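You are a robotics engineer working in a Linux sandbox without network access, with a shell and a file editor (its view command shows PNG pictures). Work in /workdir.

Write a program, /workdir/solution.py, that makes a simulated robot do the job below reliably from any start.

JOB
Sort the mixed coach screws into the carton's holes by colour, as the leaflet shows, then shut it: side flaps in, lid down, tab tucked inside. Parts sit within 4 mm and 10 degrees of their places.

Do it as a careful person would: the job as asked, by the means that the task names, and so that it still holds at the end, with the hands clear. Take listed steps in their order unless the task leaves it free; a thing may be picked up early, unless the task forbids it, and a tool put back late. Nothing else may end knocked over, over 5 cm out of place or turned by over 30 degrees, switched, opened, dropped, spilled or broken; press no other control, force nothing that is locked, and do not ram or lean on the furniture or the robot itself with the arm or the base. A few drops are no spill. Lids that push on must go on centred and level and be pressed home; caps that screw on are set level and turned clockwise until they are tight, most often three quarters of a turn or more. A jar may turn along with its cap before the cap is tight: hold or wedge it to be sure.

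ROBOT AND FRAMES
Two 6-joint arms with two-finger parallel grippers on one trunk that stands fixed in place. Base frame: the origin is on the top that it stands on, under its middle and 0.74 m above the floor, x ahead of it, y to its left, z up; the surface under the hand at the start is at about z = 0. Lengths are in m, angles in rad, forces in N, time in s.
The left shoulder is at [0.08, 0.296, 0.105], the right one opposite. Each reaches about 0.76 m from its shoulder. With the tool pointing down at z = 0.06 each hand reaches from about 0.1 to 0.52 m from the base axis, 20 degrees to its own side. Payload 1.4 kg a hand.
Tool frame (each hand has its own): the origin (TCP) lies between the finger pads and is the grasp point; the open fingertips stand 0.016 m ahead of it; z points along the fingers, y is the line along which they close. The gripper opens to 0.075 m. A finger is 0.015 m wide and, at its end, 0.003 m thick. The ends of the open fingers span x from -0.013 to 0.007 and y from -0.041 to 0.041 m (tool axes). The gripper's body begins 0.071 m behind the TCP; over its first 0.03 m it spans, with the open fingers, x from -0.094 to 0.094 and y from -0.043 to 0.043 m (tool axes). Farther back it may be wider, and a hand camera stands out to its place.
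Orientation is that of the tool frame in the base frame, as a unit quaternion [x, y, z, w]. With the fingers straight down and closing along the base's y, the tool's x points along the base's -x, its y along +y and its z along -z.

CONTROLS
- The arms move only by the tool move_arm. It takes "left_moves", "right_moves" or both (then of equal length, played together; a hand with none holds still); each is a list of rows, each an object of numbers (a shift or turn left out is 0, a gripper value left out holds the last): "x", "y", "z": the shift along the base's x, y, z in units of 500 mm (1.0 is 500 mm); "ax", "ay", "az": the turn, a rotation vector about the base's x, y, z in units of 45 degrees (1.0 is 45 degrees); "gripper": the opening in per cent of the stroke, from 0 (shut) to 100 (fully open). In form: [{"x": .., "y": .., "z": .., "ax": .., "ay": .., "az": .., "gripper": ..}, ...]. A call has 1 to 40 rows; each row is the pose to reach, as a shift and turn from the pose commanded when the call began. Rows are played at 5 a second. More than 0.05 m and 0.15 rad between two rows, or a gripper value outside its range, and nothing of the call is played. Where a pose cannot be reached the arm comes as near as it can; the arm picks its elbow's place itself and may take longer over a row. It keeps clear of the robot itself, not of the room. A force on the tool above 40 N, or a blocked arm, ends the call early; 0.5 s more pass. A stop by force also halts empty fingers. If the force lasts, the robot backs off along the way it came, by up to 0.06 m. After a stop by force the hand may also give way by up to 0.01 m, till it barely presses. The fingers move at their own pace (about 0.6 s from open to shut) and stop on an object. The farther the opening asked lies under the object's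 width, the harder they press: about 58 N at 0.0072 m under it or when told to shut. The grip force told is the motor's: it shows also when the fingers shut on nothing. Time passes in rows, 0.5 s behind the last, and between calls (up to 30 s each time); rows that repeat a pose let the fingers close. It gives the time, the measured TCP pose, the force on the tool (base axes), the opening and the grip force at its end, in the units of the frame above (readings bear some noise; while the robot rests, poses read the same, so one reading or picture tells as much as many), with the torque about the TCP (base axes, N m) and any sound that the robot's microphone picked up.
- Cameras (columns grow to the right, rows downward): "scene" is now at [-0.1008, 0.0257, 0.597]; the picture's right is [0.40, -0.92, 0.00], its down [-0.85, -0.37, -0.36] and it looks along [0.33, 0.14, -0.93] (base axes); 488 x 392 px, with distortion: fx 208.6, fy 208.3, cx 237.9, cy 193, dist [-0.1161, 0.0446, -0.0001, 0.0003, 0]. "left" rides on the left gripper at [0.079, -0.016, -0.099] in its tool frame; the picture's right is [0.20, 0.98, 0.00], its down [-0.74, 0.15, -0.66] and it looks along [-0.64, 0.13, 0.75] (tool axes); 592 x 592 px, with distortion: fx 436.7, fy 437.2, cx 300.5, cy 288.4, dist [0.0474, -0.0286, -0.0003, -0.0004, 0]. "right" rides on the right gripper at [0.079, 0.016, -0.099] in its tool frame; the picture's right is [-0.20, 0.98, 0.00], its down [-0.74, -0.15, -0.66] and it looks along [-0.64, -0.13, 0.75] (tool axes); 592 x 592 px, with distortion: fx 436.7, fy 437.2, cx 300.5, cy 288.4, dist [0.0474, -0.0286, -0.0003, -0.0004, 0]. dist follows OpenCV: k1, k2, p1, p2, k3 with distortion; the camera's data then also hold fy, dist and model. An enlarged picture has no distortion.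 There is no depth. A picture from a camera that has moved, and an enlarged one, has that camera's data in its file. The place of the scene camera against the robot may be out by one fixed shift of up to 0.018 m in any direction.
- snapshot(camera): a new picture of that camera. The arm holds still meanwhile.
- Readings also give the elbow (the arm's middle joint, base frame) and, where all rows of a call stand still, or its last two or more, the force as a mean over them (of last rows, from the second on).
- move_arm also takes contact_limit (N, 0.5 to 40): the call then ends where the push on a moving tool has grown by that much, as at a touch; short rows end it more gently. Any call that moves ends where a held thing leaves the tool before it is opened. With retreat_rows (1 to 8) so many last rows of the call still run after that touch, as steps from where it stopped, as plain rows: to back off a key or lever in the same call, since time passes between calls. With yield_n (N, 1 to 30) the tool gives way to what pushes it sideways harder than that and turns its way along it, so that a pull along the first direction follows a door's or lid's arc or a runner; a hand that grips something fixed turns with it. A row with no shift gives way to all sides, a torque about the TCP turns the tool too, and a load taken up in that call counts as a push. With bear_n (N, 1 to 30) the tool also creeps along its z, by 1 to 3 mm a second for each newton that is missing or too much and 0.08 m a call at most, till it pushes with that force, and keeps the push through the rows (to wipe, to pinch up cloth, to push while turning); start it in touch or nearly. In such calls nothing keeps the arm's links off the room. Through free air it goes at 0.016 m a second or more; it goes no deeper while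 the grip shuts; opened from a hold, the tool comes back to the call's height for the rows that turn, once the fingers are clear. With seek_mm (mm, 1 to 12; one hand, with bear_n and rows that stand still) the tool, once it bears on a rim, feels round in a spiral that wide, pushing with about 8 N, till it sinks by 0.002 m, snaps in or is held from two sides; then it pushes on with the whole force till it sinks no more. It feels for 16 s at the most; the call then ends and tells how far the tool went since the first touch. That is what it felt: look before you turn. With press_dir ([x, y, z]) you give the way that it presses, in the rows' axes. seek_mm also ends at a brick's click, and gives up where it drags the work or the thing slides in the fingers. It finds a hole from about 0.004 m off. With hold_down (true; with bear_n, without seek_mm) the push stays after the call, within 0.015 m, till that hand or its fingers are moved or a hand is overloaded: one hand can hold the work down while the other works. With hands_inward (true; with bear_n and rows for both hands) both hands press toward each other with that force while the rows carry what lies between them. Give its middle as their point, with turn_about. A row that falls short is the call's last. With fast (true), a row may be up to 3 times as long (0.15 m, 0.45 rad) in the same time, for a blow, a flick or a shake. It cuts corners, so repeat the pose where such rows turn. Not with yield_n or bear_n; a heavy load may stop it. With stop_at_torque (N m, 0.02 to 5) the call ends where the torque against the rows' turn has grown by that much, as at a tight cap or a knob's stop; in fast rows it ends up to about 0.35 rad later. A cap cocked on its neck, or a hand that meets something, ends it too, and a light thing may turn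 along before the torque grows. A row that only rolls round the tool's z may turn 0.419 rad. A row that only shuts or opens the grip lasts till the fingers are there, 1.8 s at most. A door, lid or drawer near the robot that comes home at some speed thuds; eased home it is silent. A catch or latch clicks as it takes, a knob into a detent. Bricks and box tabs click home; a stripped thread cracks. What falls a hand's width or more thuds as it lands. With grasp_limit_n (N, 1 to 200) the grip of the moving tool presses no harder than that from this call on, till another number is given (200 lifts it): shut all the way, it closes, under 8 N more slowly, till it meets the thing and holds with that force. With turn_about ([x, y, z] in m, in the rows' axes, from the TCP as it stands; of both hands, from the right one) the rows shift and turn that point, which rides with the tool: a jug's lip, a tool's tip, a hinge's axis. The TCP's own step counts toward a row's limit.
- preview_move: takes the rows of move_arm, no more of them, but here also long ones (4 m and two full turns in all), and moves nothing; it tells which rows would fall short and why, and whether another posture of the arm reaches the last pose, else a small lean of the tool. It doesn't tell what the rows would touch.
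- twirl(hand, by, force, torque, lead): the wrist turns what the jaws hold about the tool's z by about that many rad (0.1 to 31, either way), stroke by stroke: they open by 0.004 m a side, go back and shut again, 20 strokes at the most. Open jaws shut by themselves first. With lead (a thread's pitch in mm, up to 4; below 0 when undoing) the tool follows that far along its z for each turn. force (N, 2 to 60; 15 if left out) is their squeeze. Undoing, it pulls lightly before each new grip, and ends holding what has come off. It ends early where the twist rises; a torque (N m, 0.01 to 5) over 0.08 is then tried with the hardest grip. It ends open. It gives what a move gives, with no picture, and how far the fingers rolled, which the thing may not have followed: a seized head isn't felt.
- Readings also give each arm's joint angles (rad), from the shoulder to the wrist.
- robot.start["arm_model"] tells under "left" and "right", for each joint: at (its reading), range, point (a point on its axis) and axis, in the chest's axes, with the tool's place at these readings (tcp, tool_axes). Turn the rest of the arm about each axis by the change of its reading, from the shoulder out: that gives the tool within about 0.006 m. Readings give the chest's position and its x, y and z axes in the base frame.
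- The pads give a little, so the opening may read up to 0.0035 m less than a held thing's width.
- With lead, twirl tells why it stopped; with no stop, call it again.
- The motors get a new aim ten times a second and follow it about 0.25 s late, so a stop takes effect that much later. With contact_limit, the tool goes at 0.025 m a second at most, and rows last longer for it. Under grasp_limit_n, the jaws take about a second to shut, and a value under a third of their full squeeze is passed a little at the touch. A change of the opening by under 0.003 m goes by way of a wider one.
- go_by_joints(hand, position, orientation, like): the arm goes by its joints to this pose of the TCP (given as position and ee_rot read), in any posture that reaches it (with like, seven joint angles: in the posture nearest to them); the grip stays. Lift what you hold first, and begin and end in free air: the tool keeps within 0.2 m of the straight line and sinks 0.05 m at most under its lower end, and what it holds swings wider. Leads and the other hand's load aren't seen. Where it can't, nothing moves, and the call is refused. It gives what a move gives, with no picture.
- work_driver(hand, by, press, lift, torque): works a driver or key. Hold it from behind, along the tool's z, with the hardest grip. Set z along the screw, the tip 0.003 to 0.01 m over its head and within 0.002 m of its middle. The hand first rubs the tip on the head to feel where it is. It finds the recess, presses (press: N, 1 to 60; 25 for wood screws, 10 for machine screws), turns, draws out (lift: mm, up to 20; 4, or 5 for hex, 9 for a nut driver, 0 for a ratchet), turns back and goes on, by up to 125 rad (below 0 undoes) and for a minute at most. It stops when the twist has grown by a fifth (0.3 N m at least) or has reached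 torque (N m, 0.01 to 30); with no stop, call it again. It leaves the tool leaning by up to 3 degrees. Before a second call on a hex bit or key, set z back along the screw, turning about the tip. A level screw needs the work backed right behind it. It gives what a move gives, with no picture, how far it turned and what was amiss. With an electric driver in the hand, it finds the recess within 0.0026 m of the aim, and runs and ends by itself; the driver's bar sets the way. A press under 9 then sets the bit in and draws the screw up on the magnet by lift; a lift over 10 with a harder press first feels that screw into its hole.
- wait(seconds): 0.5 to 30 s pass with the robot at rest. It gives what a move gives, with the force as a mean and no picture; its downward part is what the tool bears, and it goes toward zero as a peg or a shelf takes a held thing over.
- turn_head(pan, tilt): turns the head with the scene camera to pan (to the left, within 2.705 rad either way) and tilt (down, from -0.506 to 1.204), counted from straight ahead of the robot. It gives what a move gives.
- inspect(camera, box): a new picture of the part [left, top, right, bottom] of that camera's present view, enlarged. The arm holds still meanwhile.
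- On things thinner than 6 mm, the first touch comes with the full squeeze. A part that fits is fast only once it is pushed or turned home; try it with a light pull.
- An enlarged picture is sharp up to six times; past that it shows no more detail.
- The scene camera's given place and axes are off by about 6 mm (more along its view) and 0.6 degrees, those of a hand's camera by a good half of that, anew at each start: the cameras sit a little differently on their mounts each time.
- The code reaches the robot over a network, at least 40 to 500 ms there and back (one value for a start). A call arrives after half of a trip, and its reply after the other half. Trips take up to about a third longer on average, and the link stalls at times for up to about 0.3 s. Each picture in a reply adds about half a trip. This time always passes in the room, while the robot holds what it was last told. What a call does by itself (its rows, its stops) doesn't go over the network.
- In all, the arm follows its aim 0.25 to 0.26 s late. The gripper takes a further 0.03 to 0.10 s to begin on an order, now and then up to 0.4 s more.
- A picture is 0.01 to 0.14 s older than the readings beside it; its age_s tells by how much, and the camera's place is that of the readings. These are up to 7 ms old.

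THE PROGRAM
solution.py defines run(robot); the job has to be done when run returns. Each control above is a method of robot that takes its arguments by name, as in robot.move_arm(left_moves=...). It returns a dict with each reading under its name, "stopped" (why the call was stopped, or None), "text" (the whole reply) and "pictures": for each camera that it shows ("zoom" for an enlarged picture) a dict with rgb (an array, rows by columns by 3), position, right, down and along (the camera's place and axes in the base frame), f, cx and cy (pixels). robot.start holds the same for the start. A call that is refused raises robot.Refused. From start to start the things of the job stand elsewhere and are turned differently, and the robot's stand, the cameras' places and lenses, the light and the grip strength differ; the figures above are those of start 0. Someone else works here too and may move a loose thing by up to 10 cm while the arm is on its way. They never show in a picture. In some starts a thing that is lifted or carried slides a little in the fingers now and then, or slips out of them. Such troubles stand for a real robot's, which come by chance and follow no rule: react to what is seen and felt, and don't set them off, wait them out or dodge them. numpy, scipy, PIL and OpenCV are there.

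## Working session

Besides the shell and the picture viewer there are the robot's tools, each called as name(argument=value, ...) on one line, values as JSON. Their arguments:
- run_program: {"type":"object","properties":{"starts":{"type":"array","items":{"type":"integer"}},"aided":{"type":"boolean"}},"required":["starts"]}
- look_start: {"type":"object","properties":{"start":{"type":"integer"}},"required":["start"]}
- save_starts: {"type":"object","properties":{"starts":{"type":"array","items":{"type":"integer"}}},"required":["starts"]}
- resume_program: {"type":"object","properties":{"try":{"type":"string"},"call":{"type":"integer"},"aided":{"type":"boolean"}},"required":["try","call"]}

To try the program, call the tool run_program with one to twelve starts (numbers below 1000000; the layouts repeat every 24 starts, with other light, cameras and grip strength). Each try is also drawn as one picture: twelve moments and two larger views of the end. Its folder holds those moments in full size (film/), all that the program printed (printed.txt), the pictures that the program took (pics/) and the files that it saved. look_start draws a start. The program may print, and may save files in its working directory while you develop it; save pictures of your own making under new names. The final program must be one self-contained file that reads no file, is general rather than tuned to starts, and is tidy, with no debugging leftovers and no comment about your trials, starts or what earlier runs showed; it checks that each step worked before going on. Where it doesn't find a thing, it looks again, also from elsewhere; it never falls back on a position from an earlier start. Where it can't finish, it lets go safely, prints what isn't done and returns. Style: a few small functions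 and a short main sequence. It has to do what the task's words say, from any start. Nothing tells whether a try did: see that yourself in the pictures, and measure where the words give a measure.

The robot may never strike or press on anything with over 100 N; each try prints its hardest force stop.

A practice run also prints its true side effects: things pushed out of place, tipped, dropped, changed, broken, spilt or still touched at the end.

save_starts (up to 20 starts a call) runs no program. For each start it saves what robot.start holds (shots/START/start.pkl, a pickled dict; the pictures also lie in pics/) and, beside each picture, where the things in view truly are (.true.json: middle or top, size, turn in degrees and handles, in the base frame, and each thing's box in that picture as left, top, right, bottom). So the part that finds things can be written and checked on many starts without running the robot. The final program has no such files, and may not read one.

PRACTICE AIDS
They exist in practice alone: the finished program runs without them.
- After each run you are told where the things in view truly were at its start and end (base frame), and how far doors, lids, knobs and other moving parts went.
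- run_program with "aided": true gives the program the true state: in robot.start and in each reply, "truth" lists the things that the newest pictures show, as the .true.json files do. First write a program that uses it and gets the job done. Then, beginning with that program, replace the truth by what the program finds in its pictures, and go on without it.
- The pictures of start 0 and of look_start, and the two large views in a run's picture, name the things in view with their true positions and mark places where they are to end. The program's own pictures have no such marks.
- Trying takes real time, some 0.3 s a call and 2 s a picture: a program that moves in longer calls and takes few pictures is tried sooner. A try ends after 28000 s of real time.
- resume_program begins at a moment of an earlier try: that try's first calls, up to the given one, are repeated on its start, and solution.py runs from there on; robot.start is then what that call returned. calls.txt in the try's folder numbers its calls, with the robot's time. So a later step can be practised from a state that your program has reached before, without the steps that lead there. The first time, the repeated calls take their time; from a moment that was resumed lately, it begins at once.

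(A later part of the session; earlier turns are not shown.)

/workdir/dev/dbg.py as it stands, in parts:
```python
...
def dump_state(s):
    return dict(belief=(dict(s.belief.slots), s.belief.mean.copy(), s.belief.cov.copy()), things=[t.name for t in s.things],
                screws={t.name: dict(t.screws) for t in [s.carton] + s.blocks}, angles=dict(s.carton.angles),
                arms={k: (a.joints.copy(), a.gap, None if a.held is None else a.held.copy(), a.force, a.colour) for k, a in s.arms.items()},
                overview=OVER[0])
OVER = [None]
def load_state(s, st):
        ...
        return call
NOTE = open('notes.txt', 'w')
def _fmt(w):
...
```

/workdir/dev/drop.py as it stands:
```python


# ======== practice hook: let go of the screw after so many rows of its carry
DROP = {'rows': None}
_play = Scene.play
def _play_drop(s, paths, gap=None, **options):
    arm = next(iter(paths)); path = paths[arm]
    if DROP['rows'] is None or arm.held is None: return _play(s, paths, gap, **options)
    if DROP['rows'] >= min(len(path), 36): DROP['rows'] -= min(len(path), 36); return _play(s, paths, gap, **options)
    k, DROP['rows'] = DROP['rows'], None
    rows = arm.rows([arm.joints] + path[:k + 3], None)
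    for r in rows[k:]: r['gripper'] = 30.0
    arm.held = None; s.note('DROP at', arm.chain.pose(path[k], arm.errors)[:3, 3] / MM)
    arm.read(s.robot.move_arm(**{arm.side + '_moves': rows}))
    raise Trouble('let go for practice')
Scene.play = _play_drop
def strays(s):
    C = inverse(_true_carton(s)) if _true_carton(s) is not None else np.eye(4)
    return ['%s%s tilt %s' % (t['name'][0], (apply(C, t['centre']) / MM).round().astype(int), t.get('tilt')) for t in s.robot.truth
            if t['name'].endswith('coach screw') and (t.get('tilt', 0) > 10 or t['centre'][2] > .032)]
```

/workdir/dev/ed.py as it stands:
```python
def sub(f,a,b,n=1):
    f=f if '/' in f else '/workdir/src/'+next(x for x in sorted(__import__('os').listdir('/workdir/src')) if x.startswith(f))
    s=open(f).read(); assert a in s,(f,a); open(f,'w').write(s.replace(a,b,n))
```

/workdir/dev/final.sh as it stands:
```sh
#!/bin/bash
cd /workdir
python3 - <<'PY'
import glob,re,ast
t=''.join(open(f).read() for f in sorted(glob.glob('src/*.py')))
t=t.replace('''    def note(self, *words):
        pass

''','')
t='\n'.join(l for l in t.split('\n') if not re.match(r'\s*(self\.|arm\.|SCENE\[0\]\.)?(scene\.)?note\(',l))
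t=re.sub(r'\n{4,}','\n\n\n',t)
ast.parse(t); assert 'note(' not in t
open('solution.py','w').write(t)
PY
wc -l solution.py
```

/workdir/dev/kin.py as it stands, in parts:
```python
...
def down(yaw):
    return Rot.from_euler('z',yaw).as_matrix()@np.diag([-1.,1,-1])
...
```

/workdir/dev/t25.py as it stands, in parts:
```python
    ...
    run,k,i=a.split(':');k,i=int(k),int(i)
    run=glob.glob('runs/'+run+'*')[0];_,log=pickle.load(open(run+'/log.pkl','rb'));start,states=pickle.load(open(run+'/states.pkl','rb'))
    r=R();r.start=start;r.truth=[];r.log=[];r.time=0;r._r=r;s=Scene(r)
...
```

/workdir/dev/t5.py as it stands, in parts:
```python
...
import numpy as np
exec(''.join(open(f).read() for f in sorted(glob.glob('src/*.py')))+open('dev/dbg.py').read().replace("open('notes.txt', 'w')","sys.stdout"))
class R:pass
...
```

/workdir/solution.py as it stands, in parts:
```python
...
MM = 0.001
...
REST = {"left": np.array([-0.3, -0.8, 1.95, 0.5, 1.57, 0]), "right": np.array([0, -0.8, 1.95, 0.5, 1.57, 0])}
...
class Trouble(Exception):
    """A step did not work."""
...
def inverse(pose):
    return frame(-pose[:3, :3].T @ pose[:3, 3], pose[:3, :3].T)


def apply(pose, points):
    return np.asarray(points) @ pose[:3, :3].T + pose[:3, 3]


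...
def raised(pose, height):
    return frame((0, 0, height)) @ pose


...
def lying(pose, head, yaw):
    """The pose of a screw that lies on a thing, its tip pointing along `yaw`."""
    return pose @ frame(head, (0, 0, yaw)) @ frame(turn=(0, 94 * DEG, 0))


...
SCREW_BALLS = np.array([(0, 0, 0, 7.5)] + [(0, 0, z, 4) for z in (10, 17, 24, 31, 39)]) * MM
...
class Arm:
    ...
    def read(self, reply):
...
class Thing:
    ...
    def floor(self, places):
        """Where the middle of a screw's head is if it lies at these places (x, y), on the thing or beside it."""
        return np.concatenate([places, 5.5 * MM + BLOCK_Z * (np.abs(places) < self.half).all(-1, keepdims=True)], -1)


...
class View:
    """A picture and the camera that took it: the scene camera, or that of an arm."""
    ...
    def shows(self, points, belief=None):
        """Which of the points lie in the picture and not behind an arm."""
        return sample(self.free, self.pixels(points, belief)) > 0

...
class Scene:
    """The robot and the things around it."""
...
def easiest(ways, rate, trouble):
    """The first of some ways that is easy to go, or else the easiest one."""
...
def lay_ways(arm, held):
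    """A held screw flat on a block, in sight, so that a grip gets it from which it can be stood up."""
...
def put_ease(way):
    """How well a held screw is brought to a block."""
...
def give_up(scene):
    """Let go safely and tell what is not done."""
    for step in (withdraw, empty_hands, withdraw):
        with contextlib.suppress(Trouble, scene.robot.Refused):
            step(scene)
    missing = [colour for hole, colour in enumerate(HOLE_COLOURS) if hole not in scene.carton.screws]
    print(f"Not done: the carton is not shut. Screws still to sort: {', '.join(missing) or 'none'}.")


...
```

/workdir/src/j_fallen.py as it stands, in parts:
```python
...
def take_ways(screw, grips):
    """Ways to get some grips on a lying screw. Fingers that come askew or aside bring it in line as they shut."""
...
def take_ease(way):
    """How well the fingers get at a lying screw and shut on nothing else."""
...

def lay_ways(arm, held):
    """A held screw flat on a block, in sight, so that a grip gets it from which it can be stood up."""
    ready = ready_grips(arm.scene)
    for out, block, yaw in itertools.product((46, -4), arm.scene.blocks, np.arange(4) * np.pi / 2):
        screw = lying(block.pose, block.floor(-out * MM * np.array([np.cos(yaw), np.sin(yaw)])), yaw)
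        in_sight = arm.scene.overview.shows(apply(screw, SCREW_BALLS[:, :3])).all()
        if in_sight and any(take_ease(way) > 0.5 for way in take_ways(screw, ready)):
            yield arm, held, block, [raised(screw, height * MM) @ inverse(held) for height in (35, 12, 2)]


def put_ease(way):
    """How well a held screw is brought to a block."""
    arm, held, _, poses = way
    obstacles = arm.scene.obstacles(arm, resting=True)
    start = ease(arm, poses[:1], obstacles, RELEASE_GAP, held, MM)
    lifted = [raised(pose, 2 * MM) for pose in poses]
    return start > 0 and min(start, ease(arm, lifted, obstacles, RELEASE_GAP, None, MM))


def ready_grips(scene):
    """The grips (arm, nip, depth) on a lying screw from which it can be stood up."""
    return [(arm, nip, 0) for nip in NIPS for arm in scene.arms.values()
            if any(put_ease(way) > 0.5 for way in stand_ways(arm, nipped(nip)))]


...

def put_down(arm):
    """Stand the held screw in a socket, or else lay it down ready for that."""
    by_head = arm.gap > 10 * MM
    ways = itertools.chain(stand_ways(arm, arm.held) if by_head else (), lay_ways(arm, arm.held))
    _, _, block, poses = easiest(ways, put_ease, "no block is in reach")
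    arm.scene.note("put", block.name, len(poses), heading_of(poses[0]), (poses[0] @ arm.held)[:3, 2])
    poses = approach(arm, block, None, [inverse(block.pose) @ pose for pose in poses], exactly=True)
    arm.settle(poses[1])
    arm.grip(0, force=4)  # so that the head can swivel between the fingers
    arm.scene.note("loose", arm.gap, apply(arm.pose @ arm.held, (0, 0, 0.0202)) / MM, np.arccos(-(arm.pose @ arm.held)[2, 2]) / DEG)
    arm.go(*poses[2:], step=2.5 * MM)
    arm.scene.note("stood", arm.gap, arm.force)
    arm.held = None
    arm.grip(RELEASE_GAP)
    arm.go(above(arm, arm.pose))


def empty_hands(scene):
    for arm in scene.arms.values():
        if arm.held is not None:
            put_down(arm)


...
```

View /tmp/a.png

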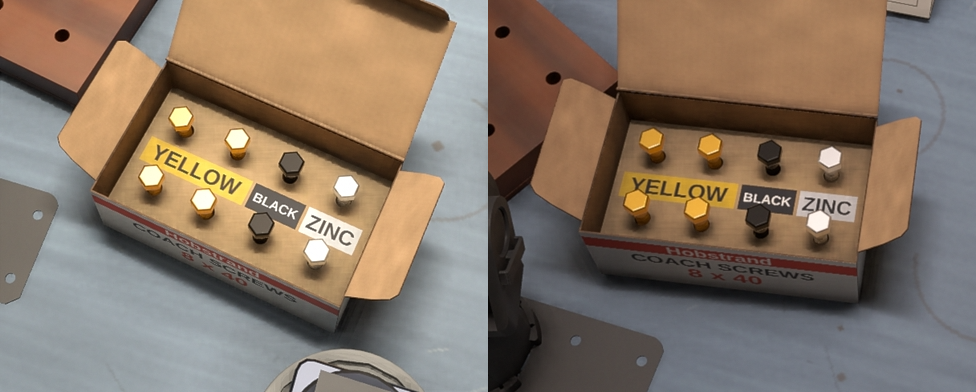

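```bash
cd /workdir && cat > /tmp/r2.py <<'E'
import sys,pickle
import numpy as np
exec(open('solution.py').read()+open('dev/dbg.py').read().replace("open('notes.txt', 'w')","sys.stdout"))
class R:pass
for run,k,side in (('runs/051_start89',146,'left'),('runs/050_start86',321,'left')):
    start,states=pickle.load(open(run+'/states.pkl','rb'))
    r=R();r.start=start;r.truth=[];r.log=[];r.time=0;r._r=r;s=Scene(r);load_state(s,states[k]);a=s.arms[side]
    a.joints,j=REST[side],a.joints;s.overview=View(s,states[k]['overview']);a.joints=j
    try:
        w=easiest(lay_ways(a,a.held),put_ease,'no way');print(run,w[2].name,(w[3][-1]@a.held)[:3,3].round(3),round(float(put_ease(w)),2))
    except Trouble as t: print(run,'Trouble',t)
E
timeout 550 python3 /tmp/r2.py; cmp solution.py runs/052_start91/solution.py && echo unchanged
```

```text
runs/051_start89 Trouble no way
runs/050_start86 first block [ 0.19 -0.09  0.04] 1.0
unchanged
```

```bash
cd /workdir && python3 - <<'E'
exec(open('/workdir/dev/ed.py').read())
s=open('/workdir/src/j_fallen.py').read()
a=s.index('def lay_ways');b=s.index('def put_ease')
s=s[:a]+'''def lay_ways(arm, held, for_good):
    """A held screw flat on a block, best in sight, so that a grip gets it from which it can be stood up.

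    If it is laid down for good, any place on or beside a block will do.
    """
    scene, ready, places = arm.scene, ready_grips(arm.scene), []
    for out, block, yaw in itertools.product((46, -4, 120)[:2 + for_good], scene.blocks, np.arange(4) * np.pi / 2):
        screw = lying(block.pose, block.floor(-out * MM * np.array([np.cos(yaw), np.sin(yaw)])), yaw)
        places.append((scene.overview.shows(apply(screw, SCREW_BALLS[:, :3])).all(), block, screw))
    for _, block, screw in sorted(places, key=lambda place: not place[0]):
        if for_good or any(take_ease(way) > 0.5 for way in take_ways(screw, ready)):
            yield arm, held, block, [raised(screw, height * MM) @ inverse(held) for height in (35, 12, 2)]


'''+s[b:]
open('/workdir/src/j_fallen.py','w').write(s)
sub('j','''    for out, block, yaw in itertools.product((46, -4, 120)[:2 + for_good], scene.blocks, np.arange(4) * np.pi / 2):
''','''    outs = (46, -4, 120) if for_good else (46, -4)  # mm from the block's middle to the screw's head
    for out, block, yaw in itertools.product(outs, scene.blocks, np.arange(4) * np.pi / 2):
''')
sub('j','''def put_down(arm):
    """Stand the held screw in a socket, or else lay it down ready for that."""''','''def put_down(arm, for_good=False):
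    """Stand the held screw in a socket, or else lay it down."""''')
sub('j','lay_ways(arm, arm.held))','lay_ways(arm, arm.held, for_good))')
sub('j','''def empty_hands(scene):
    for arm in scene.arms.values():
        if arm.held is not None:
            put_down(arm)''','''def empty_hands(scene, for_good=False):
    for arm in scene.arms.values():
        if arm.held is not None:
            put_down(arm, for_good)''')
sub('z','for step in (withdraw, empty_hands, withdraw):','for step in (withdraw, functools.partial(empty_hands, for_good=True), withdraw):')
E
dev/final.sh; awk 'length>120' solution.py
sed -i 's/^    try:$/    for fg in (False,True):\n      try:/; s/^        w=easiest(lay_ways(a,a.held)/          w=easiest(lay_ways(a,a.held,fg)/; s/^    except Trouble/      except Trouble/' /tmp/r2.py; timeout 500 python3 /tmp/r2.py
cat > dev/x10.py <<'E'
# practice: drop the first screw over the carton, take it up, then force the give-up path with it in hand
ATTEMPTS = 2
_place, _put_down = place, put_down
def place(arm, *a):
    DROP['rows'] = 14; _place(arm, *a); DROP['rows'] = None; raise Trouble('no drop')
def put_down(arm, for_good=False):
    if not for_good: raise Trouble('forced give-up')
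    _put_down(arm, True)
E
dev/build.sh dev/dbg.py dev/drop.py dev/x10.py
```

```text
1487 solution.py
runs/051_start89 second block [0.17 0.33 0.04] 1.0
runs/051_start89 second block [0.13 0.38 0.04] 1.0
runs/050_start86 first block [ 0.19 -0.09  0.04] 1.0
runs/050_start86 first block [ 0.1  -0.09  0.04] 1.0
```

run_program(starts=[85,89], aided=true)

```text
start 85: the program ran to its end; ended at 194 s after 73 calls; force stops 0; side effects: none; picture: runs/053_start85/film.png
truly, at the start (base frame, m): coach screw carton middle [0.167, 0.109, 0.028], turned -95.0 degrees; yellow coach screw middle [0.292, 0.389, 0.029], turned -85.0 degrees; yellow coach screw middle [0.116, -0.137, 0.029], turned -112.0 degrees; yellow coach screw middle [0.181, -0.109, 0.029], turned -112.0 degrees; black coach screw middle [0.242, 0.384, 0.029], turned -85.0 degrees; black coach screw middle [0.162, -0.156, 0.029], turned -112.0 degrees; zinc coach screw middle [0.288, 0.438, 0.029], turned -85.0 degrees; zinc coach screw middle [0.135, -0.091, 0.029], turned -112.0 degrees; screw block middle [0.265, 0.411, 0.014], turned -85.0 degrees; left coach screw carton flap middle [0.174, 0.195, 0.069], turned to 132.0 degrees (shut 0.0, open 200.0); leaflet middle [0.45, 0.407, 0.133], turned -90.0 degrees; coach screw carton tab middle [0.263, 0.101, 0.132], turned to 36.0 degrees (shut 5.0, open 100.0); coach screw carton lid middle [0.239, 0.103, 0.092], turned to 128.0 degrees (shut 0.0, open 200.0); right coach screw carton flap middle [0.161, 0.022, 0.068], turned to 138.0 degrees (shut 0.0, open 200.0); screw block middle [0.149, -0.123, 0.014], turned -112.0 degrees
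truly, at the end (base frame, m): coach screw carton middle [0.171, 0.114, 0.028], turned -95.0 degrees; yellow coach screw middle [0.238, 0.434, 0.029], turned -85.0 degrees; yellow coach screw middle [0.24, 0.41, 0.033], turned 4.0 degrees; yellow coach screw middle [0.116, -0.137, 0.029], turned -112.0 degrees; yellow coach screw middle [0.181, -0.109, 0.029], turned -112.0 degrees; black coach screw middle [0.242, 0.384, 0.029], turned -85.0 degrees; black coach screw middle [0.162, -0.156, 0.029], turned -112.0 degrees; zinc coach screw middle [0.288, 0.438, 0.029], turned -85.0 degrees; zinc coach screw middle [0.135, -0.091, 0.029], turned -112.0 degrees; leaflet middle [0.45, 0.407, 0.133], turned -90.0 degrees; screw block middle [0.265, 0.411, 0.014], turned -85.0 degrees; coach screw carton tab middle [0.268, 0.105, 0.132], turned to 36.0 degrees (shut 5.0, open 100.0); left coach screw carton flap middle [0.18, 0.2, 0.069], turned to 132.0 degrees (shut 0.0, open 200.0); coach screw carton lid middle [0.243, 0.107, 0.091], turned to 128.6 degrees (shut 0.0, open 200.0); screw block middle [0.149, -0.123, 0.014], turned -112.0 degrees
truly, parts that move: left coach screw carton flap turns from 0 (shut) to 200 (open) degrees: 132 at the start, 132 to 132 on the way, 132 at the end; coach screw carton tab turns from 5 (shut) to 100 (open) degrees: 36 at the start, 36 to 36 on the way, 36 at the end; coach screw carton lid turns from 0 (shut) to 200 (open) degrees: 128 at the start, 128 to 128.6 on the way, 128.6 at the end; right coach screw carton flap turns from 0 (shut) to 200 (open) degrees: 138 at the start, 138 to 138 on the way, 138 at the end
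Looking things over again: let go for practice.
Looking things over again: forced give-up.
Not done: the carton is not shut. Screws still to sort: yellow, yellow, yellow, yellow, black, black, zinc, zinc.

start 89: the program ran to its end; ended at 180 s after 78 calls; force stops 0; side effects: none; picture: runs/053_start89/film.png
truly, at the start (base frame, m): coach screw carton middle [0.146, 0.102, 0.028], turned -102.0 degrees; yellow coach screw middle [0.199, 0.351, 0.029], turned -91.0 degrees; yellow coach screw middle [0.13, -0.137, 0.029], turned -121.0 degrees; yellow coach screw middle [0.199, -0.12, 0.029], turned -121.0 degrees; black coach screw middle [0.173, -0.163, 0.029], turned -121.0 degrees; zinc coach screw middle [0.2, 0.401, 0.029], turned -91.0 degrees; zinc coach screw middle [0.156, -0.094, 0.029], turned -121.0 degrees; screw block middle [0.174, 0.377, 0.014], turned -91.0 degrees; leaflet middle [0.371, 0.344, 0.133], turned -84.0 degrees; left coach screw carton flap middle [0.163, 0.186, 0.069], turned to 132.0 degrees (shut 0.0, open 200.0); screw block middle [0.165, -0.129, 0.014], turned -121.0 degrees; coach screw carton lid middle [0.216, 0.087, 0.092], turned to 128.0 degrees (shut 0.0, open 200.0); coach screw carton tab middle [0.24, 0.082, 0.132], turned to 36.0 degrees (shut 5.0, open 100.0); right coach screw carton flap middle [0.128, 0.017, 0.068], turned to 138.0 degrees (shut 0.0, open 200.0)
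truly, at the end (base frame, m): coach screw carton middle [0.145, 0.102, 0.028], turned -102.0 degrees; yellow coach screw middle [0.15, -0.15, 0.033], turned -34.0 degrees; yellow coach screw middle [0.199, 0.351, 0.029], turned -91.0 degrees; yellow coach screw middle [0.13, -0.137, 0.029], turned -121.0 degrees; yellow coach screw middle [0.199, -0.12, 0.029], turned -121.0 degrees; black coach screw middle [0.149, 0.352, 0.029], turned -91.0 degrees; black coach screw middle [0.173, -0.163, 0.029], turned -121.0 degrees; zinc coach screw middle [0.2, 0.401, 0.029], turned -91.0 degrees; zinc coach screw middle [0.156, -0.094, 0.029], turned -121.0 degrees; leaflet middle [0.371, 0.344, 0.133], turned -84.0 degrees; screw block middle [0.174, 0.377, 0.014], turned -91.0 degrees; coach screw carton tab middle [0.24, 0.082, 0.132], turned to 36.0 degrees (shut 5.0, open 100.0); left coach screw carton flap middle [0.163, 0.186, 0.069], turned to 132.0 degrees (shut 0.0, open 200.0); coach screw carton lid middle [0.216, 0.087, 0.091], turned to 128.1 degrees (shut 0.0, open 200.0); screw block middle [0.165, -0.129, 0.014], turned -121.0 degrees
truly, parts that move: left coach screw carton flap turns from 0 (shut) to 200 (open) degrees: 132 at the start, 132 to 132 on the way, 132 at the end; coach screw carton lid turns from 0 (shut) to 200 (open) degrees: 128 at the start, 128 to 128.1 on the way, 128.1 at the end; coach screw carton tab turns from 5 (shut) to 100 (open) degrees: 36 at the start, 36 to 36 on the way, 36 at the end; right coach screw carton flap turns from 0 (shut) to 200 (open) degrees: 138 at the start, 138 to 138 on the way, 138 at the end
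Looking things over again: let go for practice.
Looking things over again: forced give-up.
Not done: the carton is not shut. Screws still to sort: yellow, yellow, yellow, yellow, black, black, zinc, zinc.
```

```bash
cd /workdir && dev/final.sh && cp solution.py dev/final_v3.py && diff dev/final_v2.py solution.py | grep -c '^[<>]'
```

```text
1487 solution.py
29
```

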